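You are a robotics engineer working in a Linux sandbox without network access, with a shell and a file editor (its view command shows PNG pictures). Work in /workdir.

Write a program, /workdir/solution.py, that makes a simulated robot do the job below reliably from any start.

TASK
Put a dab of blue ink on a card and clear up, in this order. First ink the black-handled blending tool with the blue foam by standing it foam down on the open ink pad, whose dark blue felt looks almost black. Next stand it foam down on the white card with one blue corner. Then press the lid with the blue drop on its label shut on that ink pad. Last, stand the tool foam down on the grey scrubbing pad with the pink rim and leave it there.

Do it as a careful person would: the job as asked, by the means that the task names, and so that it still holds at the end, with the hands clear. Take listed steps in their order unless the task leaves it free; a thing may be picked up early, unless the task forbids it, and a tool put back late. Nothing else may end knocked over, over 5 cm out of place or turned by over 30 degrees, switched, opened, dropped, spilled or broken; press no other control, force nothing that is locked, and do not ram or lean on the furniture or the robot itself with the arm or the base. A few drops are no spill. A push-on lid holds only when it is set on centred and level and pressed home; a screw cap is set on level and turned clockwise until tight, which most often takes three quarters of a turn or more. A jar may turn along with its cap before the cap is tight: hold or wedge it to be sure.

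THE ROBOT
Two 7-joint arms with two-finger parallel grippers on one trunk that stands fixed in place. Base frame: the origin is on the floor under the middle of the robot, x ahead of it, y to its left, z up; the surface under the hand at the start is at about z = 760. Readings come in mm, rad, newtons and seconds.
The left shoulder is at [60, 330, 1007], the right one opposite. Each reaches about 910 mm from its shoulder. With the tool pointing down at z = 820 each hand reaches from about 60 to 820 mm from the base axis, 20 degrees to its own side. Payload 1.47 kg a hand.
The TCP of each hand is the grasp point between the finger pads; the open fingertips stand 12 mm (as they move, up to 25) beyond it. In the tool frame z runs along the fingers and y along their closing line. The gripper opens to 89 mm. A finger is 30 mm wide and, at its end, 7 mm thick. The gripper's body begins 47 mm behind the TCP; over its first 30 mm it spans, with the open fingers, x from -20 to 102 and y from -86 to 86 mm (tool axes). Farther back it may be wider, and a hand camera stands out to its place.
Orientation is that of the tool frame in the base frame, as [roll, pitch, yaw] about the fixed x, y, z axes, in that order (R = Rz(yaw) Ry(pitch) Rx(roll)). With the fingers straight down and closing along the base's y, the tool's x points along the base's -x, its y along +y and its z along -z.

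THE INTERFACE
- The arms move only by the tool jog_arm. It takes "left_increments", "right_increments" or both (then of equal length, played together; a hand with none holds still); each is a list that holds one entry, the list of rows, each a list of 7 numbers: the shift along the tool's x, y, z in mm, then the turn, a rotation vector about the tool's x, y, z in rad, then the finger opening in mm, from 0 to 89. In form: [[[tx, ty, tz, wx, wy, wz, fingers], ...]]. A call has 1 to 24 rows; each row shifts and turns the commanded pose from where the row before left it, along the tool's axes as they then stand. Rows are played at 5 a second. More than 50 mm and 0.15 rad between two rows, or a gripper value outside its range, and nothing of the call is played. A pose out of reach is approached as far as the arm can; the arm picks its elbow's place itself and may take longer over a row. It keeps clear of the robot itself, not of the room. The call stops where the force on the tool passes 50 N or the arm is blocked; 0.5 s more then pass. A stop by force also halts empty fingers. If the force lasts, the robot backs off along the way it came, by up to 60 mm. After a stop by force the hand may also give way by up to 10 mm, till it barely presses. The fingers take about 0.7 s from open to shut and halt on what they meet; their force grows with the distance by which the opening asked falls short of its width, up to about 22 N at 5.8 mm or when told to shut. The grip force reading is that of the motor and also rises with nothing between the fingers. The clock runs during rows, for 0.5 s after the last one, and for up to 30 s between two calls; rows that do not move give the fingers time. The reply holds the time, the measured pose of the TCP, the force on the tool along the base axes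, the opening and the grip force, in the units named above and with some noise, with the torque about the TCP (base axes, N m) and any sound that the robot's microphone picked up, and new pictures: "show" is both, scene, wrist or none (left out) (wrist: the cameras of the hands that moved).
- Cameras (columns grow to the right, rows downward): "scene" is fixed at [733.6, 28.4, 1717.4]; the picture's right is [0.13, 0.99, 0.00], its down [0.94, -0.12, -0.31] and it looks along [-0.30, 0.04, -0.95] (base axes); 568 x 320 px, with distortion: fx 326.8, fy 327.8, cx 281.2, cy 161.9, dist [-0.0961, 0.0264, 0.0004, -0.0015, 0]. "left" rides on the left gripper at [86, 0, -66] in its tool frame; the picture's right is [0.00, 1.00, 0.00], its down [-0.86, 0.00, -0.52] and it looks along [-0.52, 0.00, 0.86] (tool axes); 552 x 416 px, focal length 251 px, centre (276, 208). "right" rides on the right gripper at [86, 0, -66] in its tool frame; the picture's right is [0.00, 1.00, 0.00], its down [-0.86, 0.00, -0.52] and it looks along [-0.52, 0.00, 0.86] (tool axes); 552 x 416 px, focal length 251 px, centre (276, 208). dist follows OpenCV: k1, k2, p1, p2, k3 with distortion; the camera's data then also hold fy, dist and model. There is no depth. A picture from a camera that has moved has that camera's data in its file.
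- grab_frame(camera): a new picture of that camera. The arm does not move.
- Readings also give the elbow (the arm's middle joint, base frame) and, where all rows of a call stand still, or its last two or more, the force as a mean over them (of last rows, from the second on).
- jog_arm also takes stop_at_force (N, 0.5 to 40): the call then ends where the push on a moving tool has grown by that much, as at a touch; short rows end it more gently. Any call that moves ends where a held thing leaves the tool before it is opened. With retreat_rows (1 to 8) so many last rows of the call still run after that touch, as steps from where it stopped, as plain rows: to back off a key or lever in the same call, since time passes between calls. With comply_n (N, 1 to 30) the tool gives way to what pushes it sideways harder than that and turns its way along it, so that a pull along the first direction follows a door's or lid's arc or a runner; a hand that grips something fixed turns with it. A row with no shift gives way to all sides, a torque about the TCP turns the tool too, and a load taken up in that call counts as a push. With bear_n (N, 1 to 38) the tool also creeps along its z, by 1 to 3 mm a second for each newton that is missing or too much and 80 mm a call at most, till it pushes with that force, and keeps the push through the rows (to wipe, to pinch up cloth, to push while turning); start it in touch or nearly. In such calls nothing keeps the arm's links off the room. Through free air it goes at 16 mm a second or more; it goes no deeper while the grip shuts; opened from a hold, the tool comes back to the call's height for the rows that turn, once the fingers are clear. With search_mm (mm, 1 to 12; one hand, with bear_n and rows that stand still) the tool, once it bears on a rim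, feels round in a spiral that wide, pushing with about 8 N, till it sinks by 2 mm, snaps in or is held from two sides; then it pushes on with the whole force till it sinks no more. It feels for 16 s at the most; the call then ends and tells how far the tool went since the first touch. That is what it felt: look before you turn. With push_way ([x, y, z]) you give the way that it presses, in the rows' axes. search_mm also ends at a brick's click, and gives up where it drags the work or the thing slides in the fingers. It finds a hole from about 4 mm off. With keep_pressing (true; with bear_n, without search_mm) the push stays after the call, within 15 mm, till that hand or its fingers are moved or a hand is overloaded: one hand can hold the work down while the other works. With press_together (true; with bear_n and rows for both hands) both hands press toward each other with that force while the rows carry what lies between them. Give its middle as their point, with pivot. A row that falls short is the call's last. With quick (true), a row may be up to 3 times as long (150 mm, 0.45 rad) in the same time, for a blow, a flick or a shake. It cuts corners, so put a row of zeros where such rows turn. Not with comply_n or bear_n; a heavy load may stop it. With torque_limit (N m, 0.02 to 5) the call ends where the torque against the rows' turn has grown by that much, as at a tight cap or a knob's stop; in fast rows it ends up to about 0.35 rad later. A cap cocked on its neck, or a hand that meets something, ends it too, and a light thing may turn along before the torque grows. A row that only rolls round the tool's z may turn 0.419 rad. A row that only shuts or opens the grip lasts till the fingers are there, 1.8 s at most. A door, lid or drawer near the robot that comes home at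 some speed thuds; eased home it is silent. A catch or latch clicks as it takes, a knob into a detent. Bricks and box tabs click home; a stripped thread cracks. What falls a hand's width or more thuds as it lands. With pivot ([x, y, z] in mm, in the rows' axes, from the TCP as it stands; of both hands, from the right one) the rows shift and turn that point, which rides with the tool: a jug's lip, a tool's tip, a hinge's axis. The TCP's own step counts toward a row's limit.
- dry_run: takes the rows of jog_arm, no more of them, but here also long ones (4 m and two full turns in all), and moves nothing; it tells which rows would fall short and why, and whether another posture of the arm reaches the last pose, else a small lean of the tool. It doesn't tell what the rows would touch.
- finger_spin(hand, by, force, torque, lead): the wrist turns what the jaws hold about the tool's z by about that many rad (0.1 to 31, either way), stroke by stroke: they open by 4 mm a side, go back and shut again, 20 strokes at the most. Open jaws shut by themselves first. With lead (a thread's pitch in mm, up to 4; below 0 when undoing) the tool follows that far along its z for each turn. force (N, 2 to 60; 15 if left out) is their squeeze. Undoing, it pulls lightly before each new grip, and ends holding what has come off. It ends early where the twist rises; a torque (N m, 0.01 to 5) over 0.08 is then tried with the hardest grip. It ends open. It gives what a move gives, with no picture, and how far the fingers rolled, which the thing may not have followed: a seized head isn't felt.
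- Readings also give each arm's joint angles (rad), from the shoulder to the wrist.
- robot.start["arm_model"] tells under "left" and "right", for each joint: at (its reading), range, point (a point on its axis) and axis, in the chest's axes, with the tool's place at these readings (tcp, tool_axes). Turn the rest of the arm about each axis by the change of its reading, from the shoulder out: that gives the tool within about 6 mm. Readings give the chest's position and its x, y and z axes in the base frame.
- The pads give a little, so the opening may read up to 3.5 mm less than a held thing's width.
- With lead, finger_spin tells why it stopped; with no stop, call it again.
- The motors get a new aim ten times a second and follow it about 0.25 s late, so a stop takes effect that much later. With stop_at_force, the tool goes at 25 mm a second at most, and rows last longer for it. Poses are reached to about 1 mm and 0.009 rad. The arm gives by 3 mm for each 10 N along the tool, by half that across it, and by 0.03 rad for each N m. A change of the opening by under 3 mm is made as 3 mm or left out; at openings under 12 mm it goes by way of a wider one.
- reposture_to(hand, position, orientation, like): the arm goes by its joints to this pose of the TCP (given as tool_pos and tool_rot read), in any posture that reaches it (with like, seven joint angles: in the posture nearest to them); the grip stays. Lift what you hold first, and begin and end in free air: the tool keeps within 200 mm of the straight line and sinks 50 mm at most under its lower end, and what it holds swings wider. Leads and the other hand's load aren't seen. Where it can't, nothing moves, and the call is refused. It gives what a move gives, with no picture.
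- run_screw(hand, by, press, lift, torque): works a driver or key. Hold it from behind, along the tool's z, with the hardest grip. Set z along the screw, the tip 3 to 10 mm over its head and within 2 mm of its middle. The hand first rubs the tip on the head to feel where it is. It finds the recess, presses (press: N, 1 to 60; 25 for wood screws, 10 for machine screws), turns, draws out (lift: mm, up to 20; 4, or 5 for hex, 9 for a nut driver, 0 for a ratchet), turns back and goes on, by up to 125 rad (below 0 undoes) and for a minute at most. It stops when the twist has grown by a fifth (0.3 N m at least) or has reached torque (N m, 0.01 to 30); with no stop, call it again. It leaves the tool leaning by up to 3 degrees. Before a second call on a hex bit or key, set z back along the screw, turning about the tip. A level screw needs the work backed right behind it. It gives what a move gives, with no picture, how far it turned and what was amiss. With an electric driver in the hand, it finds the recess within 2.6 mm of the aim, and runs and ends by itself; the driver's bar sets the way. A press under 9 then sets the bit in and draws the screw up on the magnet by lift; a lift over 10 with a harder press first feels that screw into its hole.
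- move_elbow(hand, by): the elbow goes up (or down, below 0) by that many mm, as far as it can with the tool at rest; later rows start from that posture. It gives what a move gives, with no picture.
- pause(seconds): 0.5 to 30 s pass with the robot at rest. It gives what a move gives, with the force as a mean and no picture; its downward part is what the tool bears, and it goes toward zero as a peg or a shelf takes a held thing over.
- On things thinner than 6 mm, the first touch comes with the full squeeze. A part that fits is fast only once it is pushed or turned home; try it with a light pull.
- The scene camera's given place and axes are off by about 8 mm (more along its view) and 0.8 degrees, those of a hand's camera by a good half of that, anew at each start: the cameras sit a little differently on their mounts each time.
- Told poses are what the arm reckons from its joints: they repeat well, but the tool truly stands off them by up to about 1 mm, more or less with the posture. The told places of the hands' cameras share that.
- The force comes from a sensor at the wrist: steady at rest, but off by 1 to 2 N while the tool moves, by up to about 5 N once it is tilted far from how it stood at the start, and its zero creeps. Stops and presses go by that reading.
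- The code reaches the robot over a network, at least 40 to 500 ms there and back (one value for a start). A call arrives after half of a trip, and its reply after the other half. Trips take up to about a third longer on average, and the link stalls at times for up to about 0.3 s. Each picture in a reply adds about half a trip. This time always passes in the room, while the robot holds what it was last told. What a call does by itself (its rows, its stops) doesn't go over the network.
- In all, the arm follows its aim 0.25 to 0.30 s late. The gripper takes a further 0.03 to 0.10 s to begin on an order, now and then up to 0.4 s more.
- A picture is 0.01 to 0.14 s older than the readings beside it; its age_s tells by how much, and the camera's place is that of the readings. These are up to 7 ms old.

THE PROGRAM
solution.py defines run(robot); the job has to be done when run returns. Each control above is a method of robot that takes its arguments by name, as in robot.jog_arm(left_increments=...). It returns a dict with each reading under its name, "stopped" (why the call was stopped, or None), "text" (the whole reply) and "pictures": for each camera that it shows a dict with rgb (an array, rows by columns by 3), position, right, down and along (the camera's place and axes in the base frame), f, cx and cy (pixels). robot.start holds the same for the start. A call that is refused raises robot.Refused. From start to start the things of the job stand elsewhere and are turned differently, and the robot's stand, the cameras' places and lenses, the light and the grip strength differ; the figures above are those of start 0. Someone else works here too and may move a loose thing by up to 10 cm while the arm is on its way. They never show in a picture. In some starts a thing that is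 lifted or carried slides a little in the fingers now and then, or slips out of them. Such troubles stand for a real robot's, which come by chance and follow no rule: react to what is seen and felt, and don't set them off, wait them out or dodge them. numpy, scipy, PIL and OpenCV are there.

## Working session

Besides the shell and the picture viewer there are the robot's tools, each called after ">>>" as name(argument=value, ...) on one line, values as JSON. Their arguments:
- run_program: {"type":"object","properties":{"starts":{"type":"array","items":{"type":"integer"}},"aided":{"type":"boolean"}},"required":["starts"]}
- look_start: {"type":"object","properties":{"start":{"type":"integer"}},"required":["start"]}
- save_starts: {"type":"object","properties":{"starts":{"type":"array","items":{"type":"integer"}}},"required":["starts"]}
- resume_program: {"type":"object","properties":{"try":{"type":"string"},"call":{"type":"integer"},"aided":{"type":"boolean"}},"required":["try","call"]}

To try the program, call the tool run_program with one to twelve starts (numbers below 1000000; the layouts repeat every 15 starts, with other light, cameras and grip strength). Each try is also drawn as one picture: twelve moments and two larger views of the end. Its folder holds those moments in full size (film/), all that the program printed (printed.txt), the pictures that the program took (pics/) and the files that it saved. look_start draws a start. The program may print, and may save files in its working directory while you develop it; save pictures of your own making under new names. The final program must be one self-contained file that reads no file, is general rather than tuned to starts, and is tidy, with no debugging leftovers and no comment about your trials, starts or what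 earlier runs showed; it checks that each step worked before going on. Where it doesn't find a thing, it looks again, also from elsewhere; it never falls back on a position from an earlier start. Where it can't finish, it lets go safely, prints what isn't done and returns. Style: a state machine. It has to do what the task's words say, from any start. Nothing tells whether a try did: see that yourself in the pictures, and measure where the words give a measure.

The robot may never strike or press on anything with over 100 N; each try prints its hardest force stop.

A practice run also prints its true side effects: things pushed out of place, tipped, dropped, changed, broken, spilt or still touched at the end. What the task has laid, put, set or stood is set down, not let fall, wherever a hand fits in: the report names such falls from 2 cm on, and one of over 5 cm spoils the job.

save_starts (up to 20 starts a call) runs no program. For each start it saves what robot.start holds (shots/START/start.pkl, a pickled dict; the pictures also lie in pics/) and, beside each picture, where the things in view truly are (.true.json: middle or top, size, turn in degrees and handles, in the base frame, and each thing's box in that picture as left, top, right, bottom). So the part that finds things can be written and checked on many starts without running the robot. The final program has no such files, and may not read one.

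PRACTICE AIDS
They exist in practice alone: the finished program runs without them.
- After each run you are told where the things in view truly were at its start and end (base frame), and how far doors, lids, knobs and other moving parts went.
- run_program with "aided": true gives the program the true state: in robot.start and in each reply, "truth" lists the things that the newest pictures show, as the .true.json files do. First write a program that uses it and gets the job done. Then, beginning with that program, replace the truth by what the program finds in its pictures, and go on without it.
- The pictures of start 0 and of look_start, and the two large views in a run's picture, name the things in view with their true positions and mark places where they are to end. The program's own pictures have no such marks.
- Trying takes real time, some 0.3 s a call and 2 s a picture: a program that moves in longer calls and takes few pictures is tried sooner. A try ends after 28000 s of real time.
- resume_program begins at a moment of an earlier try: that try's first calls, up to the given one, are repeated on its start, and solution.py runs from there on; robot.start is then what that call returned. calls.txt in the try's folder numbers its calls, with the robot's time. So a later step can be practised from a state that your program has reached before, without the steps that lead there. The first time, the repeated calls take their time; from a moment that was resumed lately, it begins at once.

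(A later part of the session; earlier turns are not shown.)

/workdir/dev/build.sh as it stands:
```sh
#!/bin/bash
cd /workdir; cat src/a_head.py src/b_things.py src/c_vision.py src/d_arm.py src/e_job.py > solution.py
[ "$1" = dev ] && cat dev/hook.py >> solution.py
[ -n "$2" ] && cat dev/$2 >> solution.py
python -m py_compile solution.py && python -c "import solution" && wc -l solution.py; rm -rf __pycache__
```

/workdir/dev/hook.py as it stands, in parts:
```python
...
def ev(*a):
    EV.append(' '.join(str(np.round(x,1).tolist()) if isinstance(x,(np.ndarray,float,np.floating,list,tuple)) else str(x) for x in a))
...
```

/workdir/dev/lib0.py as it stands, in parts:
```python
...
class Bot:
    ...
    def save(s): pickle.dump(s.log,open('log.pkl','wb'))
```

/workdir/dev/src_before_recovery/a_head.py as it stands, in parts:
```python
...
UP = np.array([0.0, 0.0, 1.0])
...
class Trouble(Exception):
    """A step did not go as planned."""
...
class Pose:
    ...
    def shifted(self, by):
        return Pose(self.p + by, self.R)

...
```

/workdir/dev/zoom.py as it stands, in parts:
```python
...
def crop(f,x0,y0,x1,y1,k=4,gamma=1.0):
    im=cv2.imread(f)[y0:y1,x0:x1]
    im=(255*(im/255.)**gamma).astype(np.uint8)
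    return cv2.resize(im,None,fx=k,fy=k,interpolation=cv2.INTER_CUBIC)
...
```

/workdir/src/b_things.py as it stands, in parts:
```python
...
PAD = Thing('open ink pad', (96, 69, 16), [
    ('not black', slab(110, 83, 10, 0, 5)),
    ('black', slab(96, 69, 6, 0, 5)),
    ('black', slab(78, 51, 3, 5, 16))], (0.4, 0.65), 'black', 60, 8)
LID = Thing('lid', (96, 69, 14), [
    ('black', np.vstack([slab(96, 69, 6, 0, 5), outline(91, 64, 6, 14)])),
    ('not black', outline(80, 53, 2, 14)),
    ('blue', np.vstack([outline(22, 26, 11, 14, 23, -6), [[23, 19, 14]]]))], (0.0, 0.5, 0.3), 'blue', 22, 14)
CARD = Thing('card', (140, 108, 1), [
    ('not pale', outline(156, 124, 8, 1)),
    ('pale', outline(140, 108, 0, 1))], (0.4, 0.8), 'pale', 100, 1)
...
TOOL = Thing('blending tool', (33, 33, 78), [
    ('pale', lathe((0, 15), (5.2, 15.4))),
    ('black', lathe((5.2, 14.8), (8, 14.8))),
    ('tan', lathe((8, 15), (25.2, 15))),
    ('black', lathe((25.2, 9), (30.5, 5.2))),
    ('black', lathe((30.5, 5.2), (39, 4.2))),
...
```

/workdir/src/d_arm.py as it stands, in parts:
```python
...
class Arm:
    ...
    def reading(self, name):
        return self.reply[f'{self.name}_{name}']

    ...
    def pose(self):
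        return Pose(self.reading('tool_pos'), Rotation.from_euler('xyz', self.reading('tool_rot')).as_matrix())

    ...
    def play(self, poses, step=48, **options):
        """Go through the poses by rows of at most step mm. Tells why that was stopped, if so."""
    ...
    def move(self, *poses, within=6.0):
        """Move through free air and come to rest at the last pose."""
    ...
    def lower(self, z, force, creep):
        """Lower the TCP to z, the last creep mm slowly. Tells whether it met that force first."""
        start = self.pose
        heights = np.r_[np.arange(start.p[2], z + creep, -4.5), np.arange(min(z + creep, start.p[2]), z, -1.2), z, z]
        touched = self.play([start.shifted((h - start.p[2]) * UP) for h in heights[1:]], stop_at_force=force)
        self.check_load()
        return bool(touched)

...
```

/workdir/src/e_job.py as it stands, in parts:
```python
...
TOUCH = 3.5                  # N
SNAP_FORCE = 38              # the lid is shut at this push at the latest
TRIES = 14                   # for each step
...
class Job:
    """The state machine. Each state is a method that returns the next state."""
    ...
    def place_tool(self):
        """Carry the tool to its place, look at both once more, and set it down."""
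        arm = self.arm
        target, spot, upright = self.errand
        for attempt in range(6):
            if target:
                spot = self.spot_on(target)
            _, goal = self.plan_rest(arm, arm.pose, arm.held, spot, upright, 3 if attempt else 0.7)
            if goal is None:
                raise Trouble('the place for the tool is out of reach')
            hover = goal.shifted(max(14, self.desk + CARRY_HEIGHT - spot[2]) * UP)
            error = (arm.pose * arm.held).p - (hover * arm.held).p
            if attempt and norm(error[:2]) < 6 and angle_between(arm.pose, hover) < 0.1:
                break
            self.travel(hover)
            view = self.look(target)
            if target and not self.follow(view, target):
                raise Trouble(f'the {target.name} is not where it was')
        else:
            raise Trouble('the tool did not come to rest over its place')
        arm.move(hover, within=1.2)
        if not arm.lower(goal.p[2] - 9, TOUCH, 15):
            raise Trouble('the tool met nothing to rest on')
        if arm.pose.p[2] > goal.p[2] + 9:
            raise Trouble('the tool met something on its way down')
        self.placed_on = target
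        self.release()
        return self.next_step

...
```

>>> run_program(starts=[2,3,5,9], aided=true)

```text
start 2: the program ran to its end; ended at 236 s after 121 calls; force stops 0; side effects: none; picture: runs/030_start2/film.png
truly, at the start (base frame, mm): blending tool for blue ink middle [703.0, -106.0, 773.0], turned -84.0 degrees; blue ink pad middle [587.0, 107.0, 768.0], turned 49.0 degrees; white card with a blue corner middle [689.0, -24.0, 761.0], its own corners [[620.0, 31.0, 760.0], [619.0, -77.0, 760.0], [759.0, -78.0, 760.0], [759.0, 30.0, 760.0]], 100% lying open; stamp scrubbing pad middle [447.0, -162.0, 767.0], turned 32.0 degrees; blue foam pad middle [742.0, -101.0, 779.0], turned -84.0 degrees; cream card middle [670.0, 465.0, 761.0], its own corners [[602.0, 521.0, 760.0], [598.0, 413.0, 760.0], [738.0, 408.0, 760.0], [742.0, 516.0, 760.0]], 100% lying open; blue ink pad lid middle [784.0, 151.0, 767.0], turned -64.0 degrees
truly, at the end (base frame, mm): blending tool for blue ink middle [446.0, -165.0, 816.0], turned -145.0 degrees; blue ink pad middle [587.0, 107.0, 768.0], turned 49.0 degrees; white card with a blue corner middle [689.0, -24.0, 761.0], its own corners [[620.0, 30.0, 760.0], [619.0, -78.0, 760.0], [759.0, -78.0, 760.0], [759.0, 30.0, 760.0]], 100% lying open; stamp scrubbing pad middle [447.0, -162.0, 767.0], turned 32.0 degrees; embosser lever middle [667.0, -790.0, 875.0], turned to -0.0 degrees (shut 0.0, open 33.0); ink roller middle [667.0, -470.0, 767.0], turned -90.0 degrees; craft heat tool middle [696.0, -585.0, 785.0], turned -90.0 degrees; cream card middle [670.0, 465.0, 761.0], its own corners [[602.0, 521.0, 760.0], [598.0, 413.0, 760.0], [738.0, 408.0, 760.0], [742.0, 516.0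, 760.0]], 100% lying open; heat tool switch middle [755.0, -586.0, 815.0], turned to -12.0 degrees (shut -12.0, open 12.0); seal embosser middle [687.0, -790.0, 803.0], turned -90.0 degrees; rubber roller middle [734.0, -470.0, 776.0], turned to 1.8 degrees (shut 0.0, open 360.0); embosser die middle [710.0, -790.0, 783.0], slid to -0.0 (shut 0.0, open 8.0)
truly, parts that move: embosser lever turns from 0 (shut) to 33 (open) degrees: -0 at the start, -0 to -0 on the way, -0 at the end; heat tool switch turns from -12 (shut) to 12 (open) degrees: -12 at the start, -12 to -12 on the way, -12 at the end; embosser die slides from 0 (shut) to 8 (open) mm: -0 at the start, -0 to -0 on the way, -0 at the end; rubber roller turns from 0 (shut) to 360 (open) degrees: 1.8 at the start, 1.8 to 1.8 on the way, 1.8 at the end; stamping platform lid turns from 0 (shut) to 171 (open) degrees: -0.5 at the start, -0.5 to -0.5 on the way, -0.5 at the end
forces (9, 0)
Done: stand the tool on the ink pad
Done: stand the tool on the card
Done: leave the tool on the scrubbing pad
All done.
calls 121 pics 31 time 235.5 cpu 19

start 3: the program ran to its end; ended at 235 s after 124 calls; force stops 0; side effects: none; picture: runs/030_start3/film.png
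truly, at the start (base frame, mm): blending tool for blue ink middle [703.0, -106.0, 773.0], turned -84.0 degrees; blue ink pad middle [645.0, 119.0, 768.0], turned -163.0 degrees; white card with a blue corner middle [689.0, -24.0, 761.0], its own corners [[620.0, 31.0, 760.0], [619.0, -77.0, 760.0], [759.0, -78.0, 760.0], [759.0, 30.0, 760.0]], 100% lying open; stamp scrubbing pad middle [570.0, -329.0, 767.0], turned 46.0 degrees; blue foam pad middle [742.0, -101.0, 779.0], turned -84.0 degrees; ink roller middle [667.0, -470.0, 767.0], turned -90.0 degrees; blue ink pad lid middle [784.0, 151.0, 767.0], turned -64.0 degrees; cream card middle [670.0, 465.0, 761.0], its own corners [[602.0, 521.0, 760.0], [598.0, 413.0, 760.0], [738.0, 408.0, 760.0], [742.0, 516.0, 760.0]], 100% lying open; rubber roller middle [734.0, -470.0, 776.0], turned to 1.8 degrees (shut 0.0, open 360.0)
truly, at the end (base frame, mm): blending tool for blue ink middle [569.0, -328.0, 816.0], turned -163.0 degrees; blue ink pad middle [645.0, 119.0, 768.0], turned -163.0 degrees; white card with a blue corner middle [689.0, -23.0, 761.0], its own corners [[619.0, 31.0, 760.0], [619.0, -77.0, 760.0], [759.0, -78.0, 760.0], [759.0, 30.0, 760.0]], 100% lying open; stamp scrubbing pad middle [570.0, -329.0, 767.0], turned 46.0 degrees; ink roller middle [667.0, -470.0, 767.0], turned -90.0 degrees; craft heat tool middle [696.0, -585.0, 785.0], turned -90.0 degrees; cream card middle [670.0, 465.0, 761.0], its own corners [[602.0, 521.0, 760.0], [598.0, 413.0, 760.0], [738.0, 408.0, 760.0], [742.0, 516.0, 760.0]], 100% lying open; blue foam pad middle [569.0, -328.0, 777.0], turned -163.0 degrees; rubber roller middle [734.0, -470.0, 776.0], turned to 1.8 degrees (shut 0.0, open 360.0)
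truly, parts that move: rubber roller turns from 0 (shut) to 360 (open) degrees: 1.8 at the start, 1.8 to 1.8 on the way, 1.8 at the end; heat tool switch turns from -12 (shut) to 12 (open) degrees: -12 at the start, -12 to -12 on the way, -12 at the end; stamping platform lid turns from 0 (shut) to 171 (open) degrees: -0.5 at the start, -0.5 to -0.5 on the way, -0.5 at the end
forces (0, 9)
Done: stand the tool on the ink pad
Done: stand the tool on the card
Done: leave the tool on the scrubbing pad
All done.
calls 124 pics 31 time 235.4 cpu 21

start 5: the program ran to its end; ended at 284 s after 135 calls; force stops 0; side effects: none; picture: runs/030_start5/film.png
truly, at the start (base frame, mm): blending tool for blue ink middle [703.0, -106.0, 773.0], turned -84.0 degrees; blue ink pad middle [588.0, 119.0, 768.0], turned -48.0 degrees; white card with a blue corner middle [689.0, -24.0, 761.0], its own corners [[620.0, 31.0, 760.0], [619.0, -77.0, 760.0], [759.0, -78.0, 760.0], [759.0, 30.0, 760.0]], 100% lying open; stamp scrubbing pad middle [477.0, -239.0, 767.0], turned 93.0 degrees; blue foam pad middle [742.0, -101.0, 779.0], turned -84.0 degrees; ink roller middle [667.0, -470.0, 767.0], turned -90.0 degrees
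truly, at the end (base frame, mm): blending tool for blue ink middle [477.0, -242.0, 816.0], turned -142.0 degrees; blue ink pad middle [588.0, 119.0, 768.0], turned -48.0 degrees; white card with a blue corner middle [689.0, -24.0, 761.0], its own corners [[620.0, 31.0, 760.0], [619.0, -77.0, 760.0], [759.0, -78.0, 760.0], [759.0, 30.0, 760.0]], 100% lying open; stamp scrubbing pad middle [477.0, -239.0, 767.0], turned 93.0 degrees; ink roller middle [667.0, -470.0, 767.0], turned -90.0 degrees; rubber roller middle [734.0, -470.0, 776.0], turned to 1.8 degrees (shut 0.0, open 360.0); blue foam pad middle [477.0, -242.0, 777.0], turned -142.0 degrees
truly, parts that move: heat tool switch turns from -12 (shut) to 12 (open) degrees: -12 at the start, -12 to -12 on the way, -12 at the end; rubber roller turns from 0 (shut) to 360 (open) degrees: 1.8 at the start, 1.8 to 1.8 on the way, 1.8 at the end; stamping platform lid turns from 0 (shut) to 171 (open) degrees: -0.5 at the start, -0.5 to -0.5 on the way, -0.5 at the end
forces (9, 9)
Done: stand the tool on the ink pad
Done: stand the tool on the card
Done: leave the tool on the scrubbing pad
All done.
calls 135 pics 31 time 283.4 cpu 19

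start 9: the program ran to its end; ended at 264 s after 146 calls; force stops 0; side effects: none; picture: runs/030_start9/film.png
truly, at the start (base frame, mm): blending tool for blue ink middle [653.0, -156.0, 773.0], turned -84.0 degrees; blue ink pad middle [578.0, 59.0, 768.0], turned -98.0 degrees; white card with a blue corner middle [639.0, -74.0, 761.0], its own corners [[570.0, -19.0, 760.0], [569.0, -127.0, 760.0], [709.0, -128.0, 760.0], [709.0, -20.0, 760.0]], 100% lying open; stamp scrubbing pad middle [424.0, -340.0, 767.0], turned 88.0 degrees; blue ink pad lid middle [734.0, 101.0, 767.0], turned -64.0 degrees; cream card middle [620.0, 415.0, 761.0], its own corners [[552.0, 471.0, 760.0], [548.0, 363.0, 760.0], [688.0, 358.0, 760.0], [692.0, 466.0, 760.0]], 100% lying open; blue foam pad middle [691.0, -151.0, 779.0], turned -84.0 degrees
truly, at the end (base frame, mm): blending tool for blue ink middle [426.0, -339.0, 816.0], turned -135.0 degrees; blue ink pad middle [577.0, 58.0, 768.0], turned -98.0 degrees; white card with a blue corner middle [639.0, -73.0, 761.0], its own corners [[569.0, -19.0, 760.0], [569.0, -127.0, 760.0], [709.0, -127.0, 760.0], [709.0, -19.0, 760.0]], 100% lying open; stamp scrubbing pad middle [424.0, -340.0, 767.0], turned 88.0 degrees; ink roller middle [617.0, -520.0, 767.0], turned -90.0 degrees; stamping platform lid middle [628.0, 630.0, 773.0], turned to -0.5 degrees (shut 0.0, open 171.0); stamping platform middle [631.0, 630.0, 769.0], turned -90.0 degrees; blue foam pad middle [426.0, -339.0, 777.0], turned -135.0 degrees; rubber roller middle [684.0, -520.0, 776.0], turned to 1.8 degrees (shut 0.0, open 360.0); cream card middle [620.0, 415.0, 761.0], its own corners [[552.0, 471.0, 760.0], [548.0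, 363.0, 760.0], [688.0, 358.0, 760.0], [692.0, 466.0, 760.0]], 100% lying open
truly, parts that move: heat tool switch turns from -12 (shut) to 12 (open) degrees: -12 at the start, -12 to -12 on the way, -12 at the end; rubber roller turns from 0 (shut) to 360 (open) degrees: 1.8 at the start, 1.8 to 1.8 on the way, 1.8 at the end; stamping platform lid turns from 0 (shut) to 171 (open) degrees: -0.5 at the start, -0.5 to -0.5 on the way, -0.5 at the end
forces (15, 15)
Done: stand the tool on the ink pad
Done: stand the tool on the card
Done: leave the tool on the scrubbing pad
All done.
calls 146 pics 33 time 264.1 cpu 20
```

```bash
cd /workdir && python dev/dab.py 030 | cut -c1-40; grep -h INK runs/030_*/events.txt | cut -c1-420; python - <<'EOF'
import glob
from PIL import Image
ds=sorted(glob.glob('/workdir/runs/030*'))
s=Image.new('RGB',(1200,220))
for i,d in enumerate(ds): s.paste(Image.open(sorted(glob.glob(d+'/film/*'))[-1]).convert('RGB').crop((170,110,470,330)),(300*i,0))
s.save('/workdir/dev/a.png')
EOF
```

```text
030_start2 white 244 dab 7  | F [-1.5, 0
030_start3 white 254 dab 22  | F [0.6, -
030_start5 white 249 dab 30  | F [0.1, -
030_start9 white 244 dab 85  | F [-0.4, 
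   INK open ink pad [(np.float64(0.1), [0.2, 0.1, 1.6]), (np.float64(0.2), [0.0, -0.1, 2.9]), (np.float64(0.4), [-0.2, -0.1, 3.9]), (np.float64(0.6), [0.2, 0.4, 5.0]), (np.float64(0.8), [-0.3, 0.2, 6.4]), (np.float64(0.9), [-0.6, 0.0, 8.5]), (np.float64(1.0), [-0.1, 0.4, 9.6]), [-1.6, 0.6, 10.0], [-1.1, 0.8, 8.2]]
   INK card [(np.float64(-0.1), [0.0, 0.1, 1.5]), (np.float64(-0.1), [-0.8, 0.5, 2.8]), (np.float64(0.1), [-0.7, 0.5, 4.9]), (np.float64(0.1), [-0.6, 0.9, 5.7]), (np.float64(0.2), [-0.5, 0.3, 6.6]), (np.float64(0.2), [-0.8, 0.5, 7.5]), (np.float64(0.3), [-1.1, 0.4, 8.7]), (np.float64(0.4), [-1.0, 0.5, 10.2]), [-1.0, 0.3, 11.0], [0.6, -0.1, 9.9]]
   INK open ink pad [(np.float64(0.2), [-0.3, 0.2, 1.8]), (np.float64(0.3), [-0.6, 0.2, 3.0]), (np.float64(0.7), [-0.7, 0.3, 4.2]), (np.float64(0.9), [-0.7, 0.6, 5.4]), (np.float64(1.1), [-1.1, 0.4, 6.2]), (np.float64(1.2), [-1.3, 0.4, 7.6]), (np.float64(1.3), [-0.8, 0.4, 8.7]), (np.float64(1.7), [-0.7, 0.7, 9.7]), [-0.6, -0.2, 10.7], [0.3, 0.5, 9.1]]
   INK card [(np.float64(0.1), [-0.3, 0.0, 1.4]), (np.float64(0.2), [-0.5, 0.1, 2.6]), (np.float64(0.2), [-0.8, 0.3, 3.7]), (np.float64(0.3), [-0.2, -0.7, 5.3]), (np.float64(0.4), [-1.4, 0.1, 6.9]), (np.float64(0.5), [-1.0, -0.3, 7.5]), (np.float64(0.5), [-1.2, -0.1, 8.5]), (np.float64(0.5), [-0.8, -0.1, 9.3]), [-0.3, -0.2, 10.3], [0.3, -1.2, 10.1]]
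   INK open ink pad [(np.float64(0.2), [0.0, -0.2, 1.7]), (np.float64(0.3), [-0.4, -0.4, 3.0]), (np.float64(0.7), [-0.1, 0.1, 4.2]), (np.float64(0.9), [-0.2, 0.1, 5.7]), (np.float64(1.2), [0.0, 0.6, 6.5]), (np.float64(1.2), [-0.5, -0.2, 8.1]), (np.float64(1.2), [-0.1, 0.2, 9.4]), (np.float64(1.6), [-0.3, -0.2, 11.8]), (np.float64(1.8), [-0.3, -0.1, 11.9]), (np.float64(2.9), [-0.6, -0.3, 12.4]), (np.float64(3.3), [-0.
   INK card [(np.float64(0.1), [0.0, 0.0, 1.7]), (np.float64(0.2), [-0.8, -0.1, 3.0]), (np.float64(0.2), [-0.6, 0.0, 4.5]), (np.float64(0.3), [-0.7, 0.2, 6.9]), (np.float64(0.4), [-1.0, 0.0, 8.2]), (np.float64(0.4), [-1.1, -0.1, 9.4]), (np.float64(1.1), [-0.3, -0.2, 9.5]), (np.float64(1.4), [-0.6, -0.1, 10.2]), (np.float64(1.9), [-1.1, -0.3, 11.2]), (np.float64(2.3), [-1.6, -0.7, 12.4]), (np.float64(3.4), [-1.4, -0.1
```

View /workdir/dev/a.png

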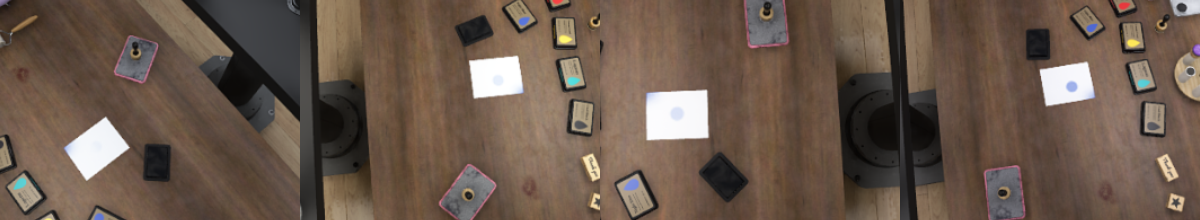

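```bash
cd /workdir && cat > dev/x_ink.py <<'EOF'


# ---- several dabs with set forces and times; no lid step
def push(arm,f,hold):
    idle=np.array(arm.reading('force')); n=0
    while n<22 and (arm.reading('force')-idle)[2]<f:
        arm.play([arm.pose.shifted(-1.2*UP)]*3); n+=1
    if hold: arm.play([arm.pose]*int(5*hold))
    got=(arm.reading('force')-idle)[2]
    arm.play([arm.pose.shifted(1.2*n*UP)]*3)
    return got
_rel=Job.release
def release(self):
    arm=self.arm
    first=abs(arm.robot.start['truth'][0]['centre'][0])>0 and TRUTH['blue ink pad']['centre'][1]<112
    if arm.load is TOOL and self.placed_on is PAD and first: ev('   INK pad',push(arm,9,1))
    if arm.load is TOOL and self.placed_on is CARD:
        base=arm.pose; mid=(base*arm.held).p; card=self.poses[CARD]
        for (x,y),f,hold in [((-46,32),8,0),((0,32),4,0),((46,32),4,4),((-46,-32),8,4),((0,-32),11,0),((46,-32),8,0)]:
            d=(card([x,y,0])-mid)*[1,1,0]
            arm.move(arm.pose.shifted(10*UP)); arm.move(base.shifted(d+10*UP)); arm.move(base.shifted(d+2.5*UP),within=1)
            ev('   INK',x,y,f,hold,push(arm,f,hold),card([x,y,0]))
        arm.move(arm.pose.shifted(10*UP)); arm.move(base.shifted(10*UP)); arm.lower(base.p[2]-6,TOUCH,15)
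    return _rel(self)
Job.release=release
_ns=Job.next_step
def next_step(self):
    if self.todo and self.todo[0] is LID: self.todo.pop(0); self.tries=0
    return _ns(self)
Job.next_step=next_step
EOF
dev/build.sh dev x_ink.py
```

```text
1481 solution.py
```

>>> run_program(starts=[2,12], aided=true)

```text
start 2: the program ran to its end; ended at 781 s after 521 calls; force stops 0; side effects: blender blue is still touched; picture: runs/031_start2/film.png
truly, at the start (base frame, mm): blending tool for blue ink middle [703.0, -106.0, 773.0], turned -84.0 degrees; blue ink pad middle [587.0, 107.0, 768.0], turned 49.0 degrees; white card with a blue corner middle [689.0, -24.0, 761.0], its own corners [[620.0, 31.0, 760.0], [619.0, -77.0, 760.0], [759.0, -78.0, 760.0], [759.0, 30.0, 760.0]], 100% lying open; stamp scrubbing pad middle [447.0, -162.0, 767.0], turned 32.0 degrees; blue foam pad middle [742.0, -101.0, 779.0], turned -84.0 degrees; cream card middle [670.0, 465.0, 761.0], its own corners [[602.0, 521.0, 760.0], [598.0, 413.0, 760.0], [738.0, 408.0, 760.0], [742.0, 516.0, 760.0]], 100% lying open; blue ink pad lid middle [784.0, 151.0, 767.0], turned -64.0 degrees
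truly, at the end (base frame, mm): blending tool for blue ink middle [635.0, -53.0, 819.0], turned -135.0 degrees; blue ink pad middle [587.0, 105.0, 768.0], turned 49.0 degrees; white card with a blue corner middle [678.0, -18.0, 761.0], its own corners [[609.0, 36.0, 760.0], [608.0, -72.0, 760.0], [748.0, -72.0, 760.0], [748.0, 36.0, 760.0]], 100% lying open; stamp scrubbing pad middle [447.0, -162.0, 767.0], turned 32.0 degrees; blue foam pad middle [641.0, -57.0, 781.0], turned -135.0 degrees; blue ink pad lid middle [784.0, 151.0, 767.0], turned -64.0 degrees; teal ink pad lid middle [900.0, -40.0, 772.0], turned -87.0 degrees; teal ink pad middle [900.0, -40.0, 768.0], turned -87.0 degrees; black ink pad lid middle [904.0, -165.0, 772.0], turned -106.0 degrees; black ink pad middle [904.0, -165.0, 768.0], turned -106.0 degrees; yellow ink pad lid middle [904.0, 82.0, 772.0], turned -97.0 degrees; yellow ink pad middle [904.0, 82.0, 768.0], turned -97.0 degrees; embosser lever middle [667.0, -790.0, 875.0], turned to -0.0 degrees (shut 0.0, open 33.0); rubber stamp middle [905.0, -300.0, 772.0], turned -76.0 degrees; ink roller middle [667.0, -470.0, 767.0], turned -90.0 degrees; red ink pad lid middle [900.0, 205.0, 772.0], turned -79.0 degrees
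truly, parts that move: embosser lever turns from 0 (shut) to 33 (open) degrees: -0 at the start, -0 to -0 on the way, -0 at the end; heat tool switch turns from -12 (shut) to 12 (open) degrees: -12 at the start, -12 to -12 on the way, -12 at the end; embosser die slides from 0 (shut) to 8 (open) mm: -0 at the start, -0 to -0 on the way, -0 at the end; rubber roller turns from 0 (shut) to 360 (open) degrees: 1.8 at the start, 1.8 to 1.8 on the way, 1.8 at the end; stamping platform lid turns from 0 (shut) to 171 (open) degrees: -0.5 at the start, -0.5 to -0.5 on the way, -0.5 at the end
Done: stand the tool on the ink pad
place_tool: the left arm fell short of its aim
recover: the left arm fell short of its aim
inspect_tool: the blending tool is nowhere to be seen
recover: the left arm fell short of its aim
inspect_tool: the blending tool is nowhere to be seen
Traceback (most recent call last):
  File "solution.py", line 1446, in run
    try: JOB.run()
         ~~~~~~~^^
  File "solution.py", line 791, in run
    state = state()
  File "solution.py", line 1418, in g
    r=f(self,*a,**k)
  File "solution.py", line 983, in recover
    self.release()
    ~~~~~~~~~~~~^^
  File "solution.py", line 1473, in release
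    ev('   INK',x,y,f,hold,push(arm,f,hold),card([x,y,0]))
                           ~~~~^^^^^^^^^^^^
  File "solution.py", line 1458, in push
    arm.play([arm.pose.shifted(-1.2*UP)]*3); n+=1
    ~~~~~~~~^^^^^^^^^^^^^^^^^^^^^^^^^^^^^^^
  File "solution.py", line 1418, in g
    r=f(self,*a,**k)
  File "solution.py", line 667, in play
    self.reply = self.robot.jog_arm(**{f'{self.name}_increments': [rows[first:first + 24]]}, **options)
                 ~~~~~~~~~~~~~~~~~~^^^^^^^^^^^^^^^^^^^^^^^^^^^^^^^^^^^^^^^^^^^^^^^^^^^^^^^^^^^^^^^^^^^^
  File "solution.py", line 1398, in f
    if s.n>520: raise KeyboardInterrupt
                ^^^^^^^^^^^^^^^^^^^^^^^
KeyboardInterrupt

calls 521 pics 38 time 781.1 cpu 23

start 12: the program ran to its end; ended at 330 s after 187 calls; force stops 0; side effects: none; picture: runs/031_start12/film.png
truly, at the start (base frame, mm): blending tool for blue ink middle [653.0, -106.0, 773.0], turned -84.0 degrees; blue ink pad middle [614.0, 126.0, 768.0], turned 163.0 degrees; white card with a blue corner middle [639.0, -24.0, 761.0], its own corners [[570.0, 31.0, 760.0], [569.0, -77.0, 760.0], [709.0, -78.0, 760.0], [709.0, 30.0, 760.0]], 100% lying open; stamp scrubbing pad middle [570.0, -350.0, 767.0], turned 171.0 degrees; ink roller middle [617.0, -470.0, 767.0], turned -90.0 degrees; rubber roller middle [684.0, -470.0, 776.0], turned to 1.8 degrees (shut 0.0, open 360.0); blue foam pad middle [692.0, -101.0, 779.0], turned -84.0 degrees; rubber stamp middle [855.0, -300.0, 772.0], turned -76.0 degrees; star stamp middle [855.0, -390.0, 772.0], turned -117.0 degrees; heat tool switch middle [705.0, -586.0, 815.0], turned to -12.0 degrees (shut -12.0, open 12.0); craft heat tool middle [646.0, -585.0, 785.0], turned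 -90.0 degrees; black ink pad lid middle [854.0, -165.0, 772.0], turned -106.0 degrees; blue ink pad lid middle [734.0, 151.0, 767.0], turned -64.0 degrees; black ink pad middle [854.0, -165.0, 768.0], turned -106.0 degrees; flower stamp middle [855.0, -470.0, 772.0], turned -80.0 degrees; cream card middle [620.0, 465.0, 761.0], its own corners [[552.0, 521.0, 760.0], [548.0, 413.0, 760.0], [688.0, 408.0, 760.0], [692.0, 516.0, 760.0]], 100% lying open
truly, at the end (base frame, mm): blending tool for blue ink middle [570.0, -351.0, 816.0], turned -157.0 degrees; blue ink pad middle [614.0, 125.0, 768.0], turned 163.0 degrees; white card with a blue corner middle [635.0, -21.0, 761.0], its own corners [[565.0, 34.0, 760.0], [564.0, -74.0, 760.0], [704.0, -75.0, 760.0], [705.0, 33.0, 760.0]], 100% lying open; stamp scrubbing pad middle [570.0, -350.0, 767.0], turned 171.0 degrees; ink roller middle [617.0, -470.0, 767.0], turned -90.0 degrees; craft heat tool middle [646.0, -585.0, 785.0], turned -90.0 degrees; blue foam pad middle [570.0, -351.0, 777.0], turned -157.0 degrees; rubber roller middle [684.0, -470.0, 776.0], turned to 1.8 degrees (shut 0.0, open 360.0)
truly, parts that move: rubber roller turns from 0 (shut) to 360 (open) degrees: 1.8 at the start, 1.8 to 1.8 on the way, 1.8 at the end; heat tool switch turns from -12 (shut) to 12 (open) degrees: -12 at the start, -12 to -12 on the way, -12 at the end; stamping platform lid turns from 0 (shut) to 171 (open) degrees: -0.5 at the start, -0.5 to -0.5 on the way, -0.5 at the end
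Done: stand the tool on the ink pad
Done: stand the tool on the card
Done: leave the tool on the scrubbing pad
All done.
calls 187 pics 31 time 330.4 cpu 19
```

```bash
cd /workdir; grep -h INK runs/031_start12/events.txt | head -8; grep -h INK runs/031_start2/events.txt | head -7; python - <<'EOF'
import glob
import numpy as np, cv2
from PIL import Image
out=[]
for s in (12,2):
    e=np.array(Image.open(sorted(glob.glob(f'/workdir/runs/031_start{s}/film/*'))[-1]).convert('RGB'))
    out.append(cv2.resize(e[140:300,230:420],(570,480),interpolation=cv2.INTER_CUBIC))
Image.fromarray(np.hstack(out)).save('/workdir/dev/a.png')
EOF
```

```text
   INK -46 32 8 0 8.5 [593.8, 6.8, 760.0]
   INK 0 32 4 0 6.3 [639.8, 7.0, 760.0]
   INK 46 32 4 4 4.7 [685.8, 7.1, 760.0]
   INK -46 -32 8 4 8.0 [594.1, -57.2, 760.0]
   INK 0 -32 11 0 11.3 [640.1, -57.0, 760.0]
   INK 46 -32 8 0 8.2 [686.1, -56.9, 760.0]
   INK pad 9.8
   INK -46 32 8 0 8.6 [643.4, 6.2, 760.0]
   INK 0 32 4 0 4.4 [689.4, 6.4, 760.0]
   INK 46 32 4 4 5.2 [735.4, 6.6, 760.0]
   INK -46 -32 8 4 10.0 [643.6, -57.8, 760.0]
   INK 0 -32 11 0 12.6 [689.6, -57.6, 760.0]
   INK -46 32 8 0 6.8 [643.4, 6.2, 760.0]
```

View /workdir/dev/a.png

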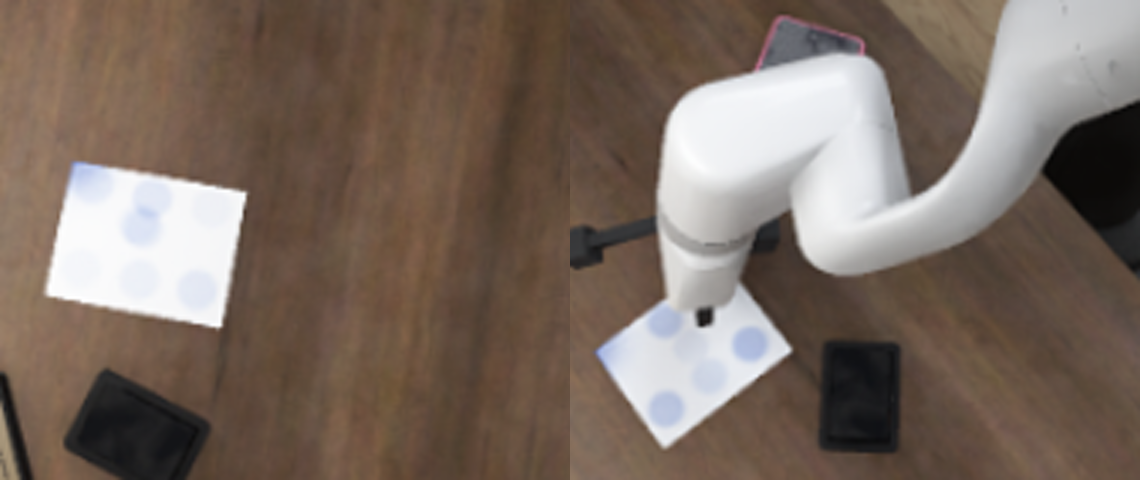

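```bash
cd /workdir && python - <<'EOF'
def sub(f,a,b):
    s=open(f).read(); assert s.count(a)==1,(f,a,s.count(a)); open(f,'w').write(s.replace(a,b))
sub('src/e_job.py',"""            raise Trouble('the tool met something on its way down')
""","""            raise Trouble('the tool met something on its way down')
        if target in (PAD, CARD):
            arm.lower(arm.pose.p[2] - 13, DAB_FORCE, 13)
""")
sub('src/e_job.py',"""SNAP_FORCE = 38 ""","""DAB_FORCE = 9                # a light push takes up the ink and leaves a clear dab
SNAP_FORCE = 38 """)
EOF
dev/build.sh dev
```

```text
1454 solution.py
```

>>> run_program(starts=[2,7,13,505], aided=true)

```text
start 2: the program ran to its end; ended at 333 s after 182 calls; force stops 0; side effects: none; picture: runs/032_start2/film.png
truly, at the start (base frame, mm): blending tool for blue ink middle [703.0, -106.0, 773.0], turned -84.0 degrees; blue ink pad middle [587.0, 107.0, 768.0], turned 49.0 degrees; white card with a blue corner middle [689.0, -24.0, 761.0], its own corners [[620.0, 31.0, 760.0], [619.0, -77.0, 760.0], [759.0, -78.0, 760.0], [759.0, 30.0, 760.0]], 100% lying open; stamp scrubbing pad middle [447.0, -162.0, 767.0], turned 32.0 degrees; blue foam pad middle [742.0, -101.0, 779.0], turned -84.0 degrees; cream card middle [670.0, 465.0, 761.0], its own corners [[602.0, 521.0, 760.0], [598.0, 413.0, 760.0], [738.0, 408.0, 760.0], [742.0, 516.0, 760.0]], 100% lying open; blue ink pad lid middle [784.0, 151.0, 767.0], turned -64.0 degrees
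truly, at the end (base frame, mm): blending tool for blue ink middle [446.0, -165.0, 816.0], turned -137.0 degrees; white card with a blue corner middle [689.0, -24.0, 761.0], its own corners [[620.0, 31.0, 760.0], [619.0, -77.0, 760.0], [759.0, -78.0, 760.0], [759.0, 30.0, 760.0]], 100% lying open; stamp scrubbing pad middle [447.0, -162.0, 767.0], turned 32.0 degrees; embosser lever middle [667.0, -790.0, 875.0], turned to -0.0 degrees (shut 0.0, open 33.0); ink roller middle [667.0, -470.0, 767.0], turned -90.0 degrees; craft heat tool middle [696.0, -585.0, 785.0], turned -90.0 degrees; cream card middle [670.0, 465.0, 761.0], its own corners [[602.0, 521.0, 760.0], [598.0, 413.0, 760.0], [738.0, 408.0, 760.0], [742.0, 516.0, 760.0]], 100% lying open; heat tool switch middle [755.0, -586.0, 815.0], turned to -12.0 degrees (shut -12.0, open 12.0); seal embosser middle [687.0, -790.0, 803.0], turned -90.0 degrees; rubber roller middle [734.0, -470.0, 776.0], turned to 1.8 degrees (shut 0.0, open 360.0); embosser die middle [710.0, -790.0, 783.0], slid to -0.0 (shut 0.0, open 8.0)
truly, parts that move: embosser lever turns from 0 (shut) to 33 (open) degrees: -0 at the start, -0 to -0 on the way, -0 at the end; heat tool switch turns from -12 (shut) to 12 (open) degrees: -12 at the start, -12 to -12 on the way, -12 at the end; embosser die slides from 0 (shut) to 8 (open) mm: -0 at the start, -0 to -0 on the way, -0 at the end; rubber roller turns from 0 (shut) to 360 (open) degrees: 1.8 at the start, 1.8 to 1.8 on the way, 1.8 at the end; stamping platform lid turns from 0 (shut) to 171 (open) degrees: -0.5 at the start, -0.5 to -0.5 on the way, -0.5 at the end
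Done: stand the tool on the ink pad
Done: stand the tool on the card
seat_lid: the lid sits badly in the fingers
The lid snapped home.
Done: press the lid shut on the ink pad
Done: leave the tool on the scrubbing pad
All done.
calls 182 pics 44 time 332.9 cpu 19

start 7: the program ran to its end; ended at 287 s after 160 calls; force stops 0; side effects: none; picture: runs/032_start7/film.png
truly, at the start (base frame, mm): blending tool for blue ink middle [753.0, -156.0, 773.0], turned -84.0 degrees; blue ink pad middle [665.0, 48.0, 768.0], turned -7.0 degrees; white card with a blue corner middle [739.0, -74.0, 761.0], its own corners [[670.0, -19.0, 760.0], [669.0, -127.0, 760.0], [809.0, -128.0, 760.0], [809.0, -20.0, 760.0]], 100% lying open; stamp scrubbing pad middle [577.0, -208.0, 767.0], turned -161.0 degrees; cream card middle [720.0, 415.0, 761.0], its own corners [[652.0, 471.0, 760.0], [648.0, 363.0, 760.0], [788.0, 358.0, 760.0], [792.0, 466.0, 760.0]], 100% lying open; ink roller middle [717.0, -520.0, 767.0], turned -90.0 degrees; blue foam pad middle [791.0, -151.0, 779.0], turned -84.0 degrees; blue ink pad lid middle [834.0, 101.0, 767.0], turned -64.0 degrees
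truly, at the end (base frame, mm): blending tool for blue ink middle [577.0, -206.0, 816.0], turned -163.0 degrees; white card with a blue corner middle [739.0, -74.0, 761.0], its own corners [[670.0, -19.0, 760.0], [669.0, -127.0, 760.0], [809.0, -128.0, 760.0], [809.0, -20.0, 760.0]], 100% lying open; stamp scrubbing pad middle [577.0, -208.0, 767.0], turned -161.0 degrees; ink roller middle [717.0, -520.0, 767.0], turned -90.0 degrees; stamping platform lid middle [728.0, 630.0, 773.0], turned to -0.5 degrees (shut 0.0, open 171.0); stamping platform middle [731.0, 630.0, 769.0], turned -90.0 degrees; embosser lever middle [717.0, -840.0, 875.0], turned to -0.0 degrees (shut 0.0, open 33.0); craft heat tool middle [746.0, -635.0, 785.0], turned -90.0 degrees; cream card middle [720.0, 415.0, 761.0], its own corners [[652.0, 471.0, 760.0], [648.0, 363.0, 760.0], [788.0, 358.0, 760.0], [792.0, 466.0, 760.0]], 100% lying open; heat tool switch middle [805.0, -636.0, 815.0], turned to -12.0 degrees (shut -12.0, open 12.0)
truly, parts that move: embosser lever turns from 0 (shut) to 33 (open) degrees: -0 at the start, -0 to -0 on the way, -0 at the end; heat tool switch turns from -12 (shut) to 12 (open) degrees: -12 at the start, -12 to -12 on the way, -12 at the end; rubber roller turns from 0 (shut) to 360 (open) degrees: 1.8 at the start, 1.8 to 1.8 on the way, 1.8 at the end; stamping platform lid turns from 0 (shut) to 171 (open) degrees: -0.5 at the start, -0.5 to -0.5 on the way, -0.5 at the end
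Done: stand the tool on the ink pad
Done: stand the tool on the card
The lid snapped home.
Done: press the lid shut on the ink pad
Done: leave the tool on the scrubbing pad
All done.
calls 160 pics 39 time 287.2 cpu 19

start 13: the program ran to its end; ended at 273 s after 152 calls; force stops 0; side effects: none; picture: runs/032_start13/film.png
truly, at the start (base frame, mm): blending tool for blue ink middle [753.0, -56.0, 773.0], turned -84.0 degrees; blue ink pad middle [647.0, 176.0, 768.0], turned 114.0 degrees; white card with a blue corner middle [739.0, 26.0, 761.0], its own corners [[670.0, 81.0, 760.0], [669.0, -27.0, 760.0], [809.0, -28.0, 760.0], [809.0, 80.0, 760.0]], 100% lying open; stamp scrubbing pad middle [612.0, -139.0, 767.0], turned 110.0 degrees; embosser lever middle [717.0, -740.0, 875.0], turned to -0.0 degrees (shut 0.0, open 33.0); seal embosser middle [737.0, -740.0, 803.0], turned -90.0 degrees; embosser die middle [760.0, -740.0, 783.0], slid to -0.0 (shut 0.0, open 8.0); craft heat tool middle [746.0, -535.0, 785.0], turned -90.0 degrees; cream card middle [720.0, 515.0, 761.0], its own corners [[652.0, 571.0, 760.0], [648.0, 463.0, 760.0], [788.0, 458.0, 760.0], [792.0, 566.0, 760.0]], 100% lying open; blue ink pad lid middle [834.0, 201.0, 767.0], turned -64.0 degrees
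truly, at the end (base frame, mm): blending tool for blue ink middle [609.0, -139.0, 816.0], turned -173.0 degrees; blue ink pad middle [640.0, 176.0, 768.0], turned 114.0 degrees; white card with a blue corner middle [739.0, 26.0, 761.0], its own corners [[670.0, 81.0, 760.0], [669.0, -27.0, 760.0], [809.0, -28.0, 760.0], [809.0, 80.0, 760.0]], 100% lying open; stamp scrubbing pad middle [612.0, -139.0, 767.0], turned 110.0 degrees; embosser lever middle [717.0, -740.0, 875.0], turned to -0.0 degrees (shut 0.0, open 33.0); cream card middle [720.0, 515.0, 761.0], its own corners [[652.0, 571.0, 760.0], [648.0, 463.0, 760.0], [788.0, 458.0, 760.0], [792.0, 566.0, 760.0]], 100% lying open; stamping platform lid middle [728.0, 730.0, 773.0], turned to -0.5 degrees (shut 0.0, open 171.0); ink roller middle [717.0, -420.0, 767.0], turned -90.0 degrees; craft heat tool middle [746.0, -535.0, 785.0], turned -90.0 degrees; stamping platform middle [731.0, 730.0, 769.0], turned -90.0 degrees; seal embosser middle [737.0, -740.0, 803.0], turned -90.0 degrees; embosser die middle [760.0, -740.0, 783.0], slid to -0.0 (shut 0.0, open 8.0); heat tool switch middle [805.0, -536.0, 815.0], turned to -12.0 degrees (shut -12.0, open 12.0)
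truly, parts that move: embosser lever turns from 0 (shut) to 33 (open) degrees: -0 at the start, -0 to -0 on the way, -0 at the end; embosser die slides from 0 (shut) to 8 (open) mm: -0 at the start, -0 to -0 on the way, -0 at the end; heat tool switch turns from -12 (shut) to 12 (open) degrees: -12 at the start, -12 to -12 on the way, -12 at the end; stamping platform lid turns from 0 (shut) to 171 (open) degrees: -0.5 at the start, -0.5 to -0.5 on the way, -0.5 at the end; rubber roller turns from 0 (shut) to 360 (open) degrees: 1.8 at the start, 1.8 to 1.8 on the way, 1.8 at the end
Done: stand the tool on the ink pad
Done: stand the tool on the card
The lid snapped home.
Done: press the lid shut on the ink pad
Done: leave the tool on the scrubbing pad
All done.
calls 152 pics 39 time 272.6 cpu 19

start 505: the program ran to its end; ended at 476 s after 221 calls; force stops 0; side effects: none; picture: runs/032_start505/film.png
truly, at the start (base frame, mm): blending tool for blue ink middle [753.0, -156.0, 773.0], turned -84.0 degrees; blue ink pad middle [745.0, 58.0, 768.0], turned -59.0 degrees; white card with a blue corner middle [739.0, -74.0, 761.0], its own corners [[670.0, -19.0, 760.0], [669.0, -127.0, 760.0], [809.0, -128.0, 760.0], [809.0, -20.0, 760.0]], 100% lying open; stamp scrubbing pad middle [596.0, -200.0, 767.0], turned 160.0 degrees; blue ink pad lid middle [834.0, 101.0, 767.0], turned -64.0 degrees; cream card middle [720.0, 415.0, 761.0], its own corners [[652.0, 471.0, 760.0], [648.0, 363.0, 760.0], [788.0, 358.0, 760.0], [792.0, 466.0, 760.0]], 100% lying open
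truly, at the end (base frame, mm): blending tool for blue ink middle [593.0, -199.0, 816.0], turned 170.0 degrees; white card with a blue corner middle [739.0, -71.0, 761.0], its own corners [[669.0, -17.0, 760.0], [669.0, -125.0, 760.0], [809.0, -126.0, 760.0], [809.0, -18.0, 760.0]], 100% lying open; stamp scrubbing pad middle [596.0, -200.0, 767.0], turned 160.0 degrees; ink roller middle [717.0, -520.0, 767.0], turned -90.0 degrees; stamping platform lid middle [728.0, 630.0, 773.0], turned to -0.5 degrees (shut 0.0, open 171.0); stamping platform middle [731.0, 630.0, 769.0], turned -90.0 degrees; craft heat tool middle [746.0, -635.0, 785.0], turned -90.0 degrees; cream card middle [720.0, 415.0, 761.0], its own corners [[652.0, 471.0, 760.0], [648.0, 363.0, 760.0], [788.0, 358.0, 760.0], [792.0, 466.0, 760.0]], 100% lying open; heat tool switch middle [805.0, -636.0, 815.0], turned to -12.0 degrees (shut -12.0, open 12.0); rubber roller middle [784.0, -520.0, 776.0], turned to 1.8 degrees (shut 0.0, open 360.0)
truly, parts that move: heat tool switch turns from -12 (shut) to 12 (open) degrees: -12 at the start, -12 to -12 on the way, -12 at the end; rubber roller turns from 0 (shut) to 360 (open) degrees: 1.8 at the start, 1.8 to 1.8 on the way, 1.8 at the end; stamping platform lid turns from 0 (shut) to 171 (open) degrees: -0.5 at the start, -0.5 to -0.5 on the way, -0.5 at the end
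Done: stand the tool on the ink pad
Done: stand the tool on the card
seat_lid: the lid slipped out of the fingers
seat_lid: the lid sits badly in the fingers
seat_lid: the lid slipped out of the fingers
The lid snapped home.
Done: press the lid shut on the ink pad
Done: leave the tool on the scrubbing pad
All done.
calls 221 pics 53 time 475.5 cpu 21
```

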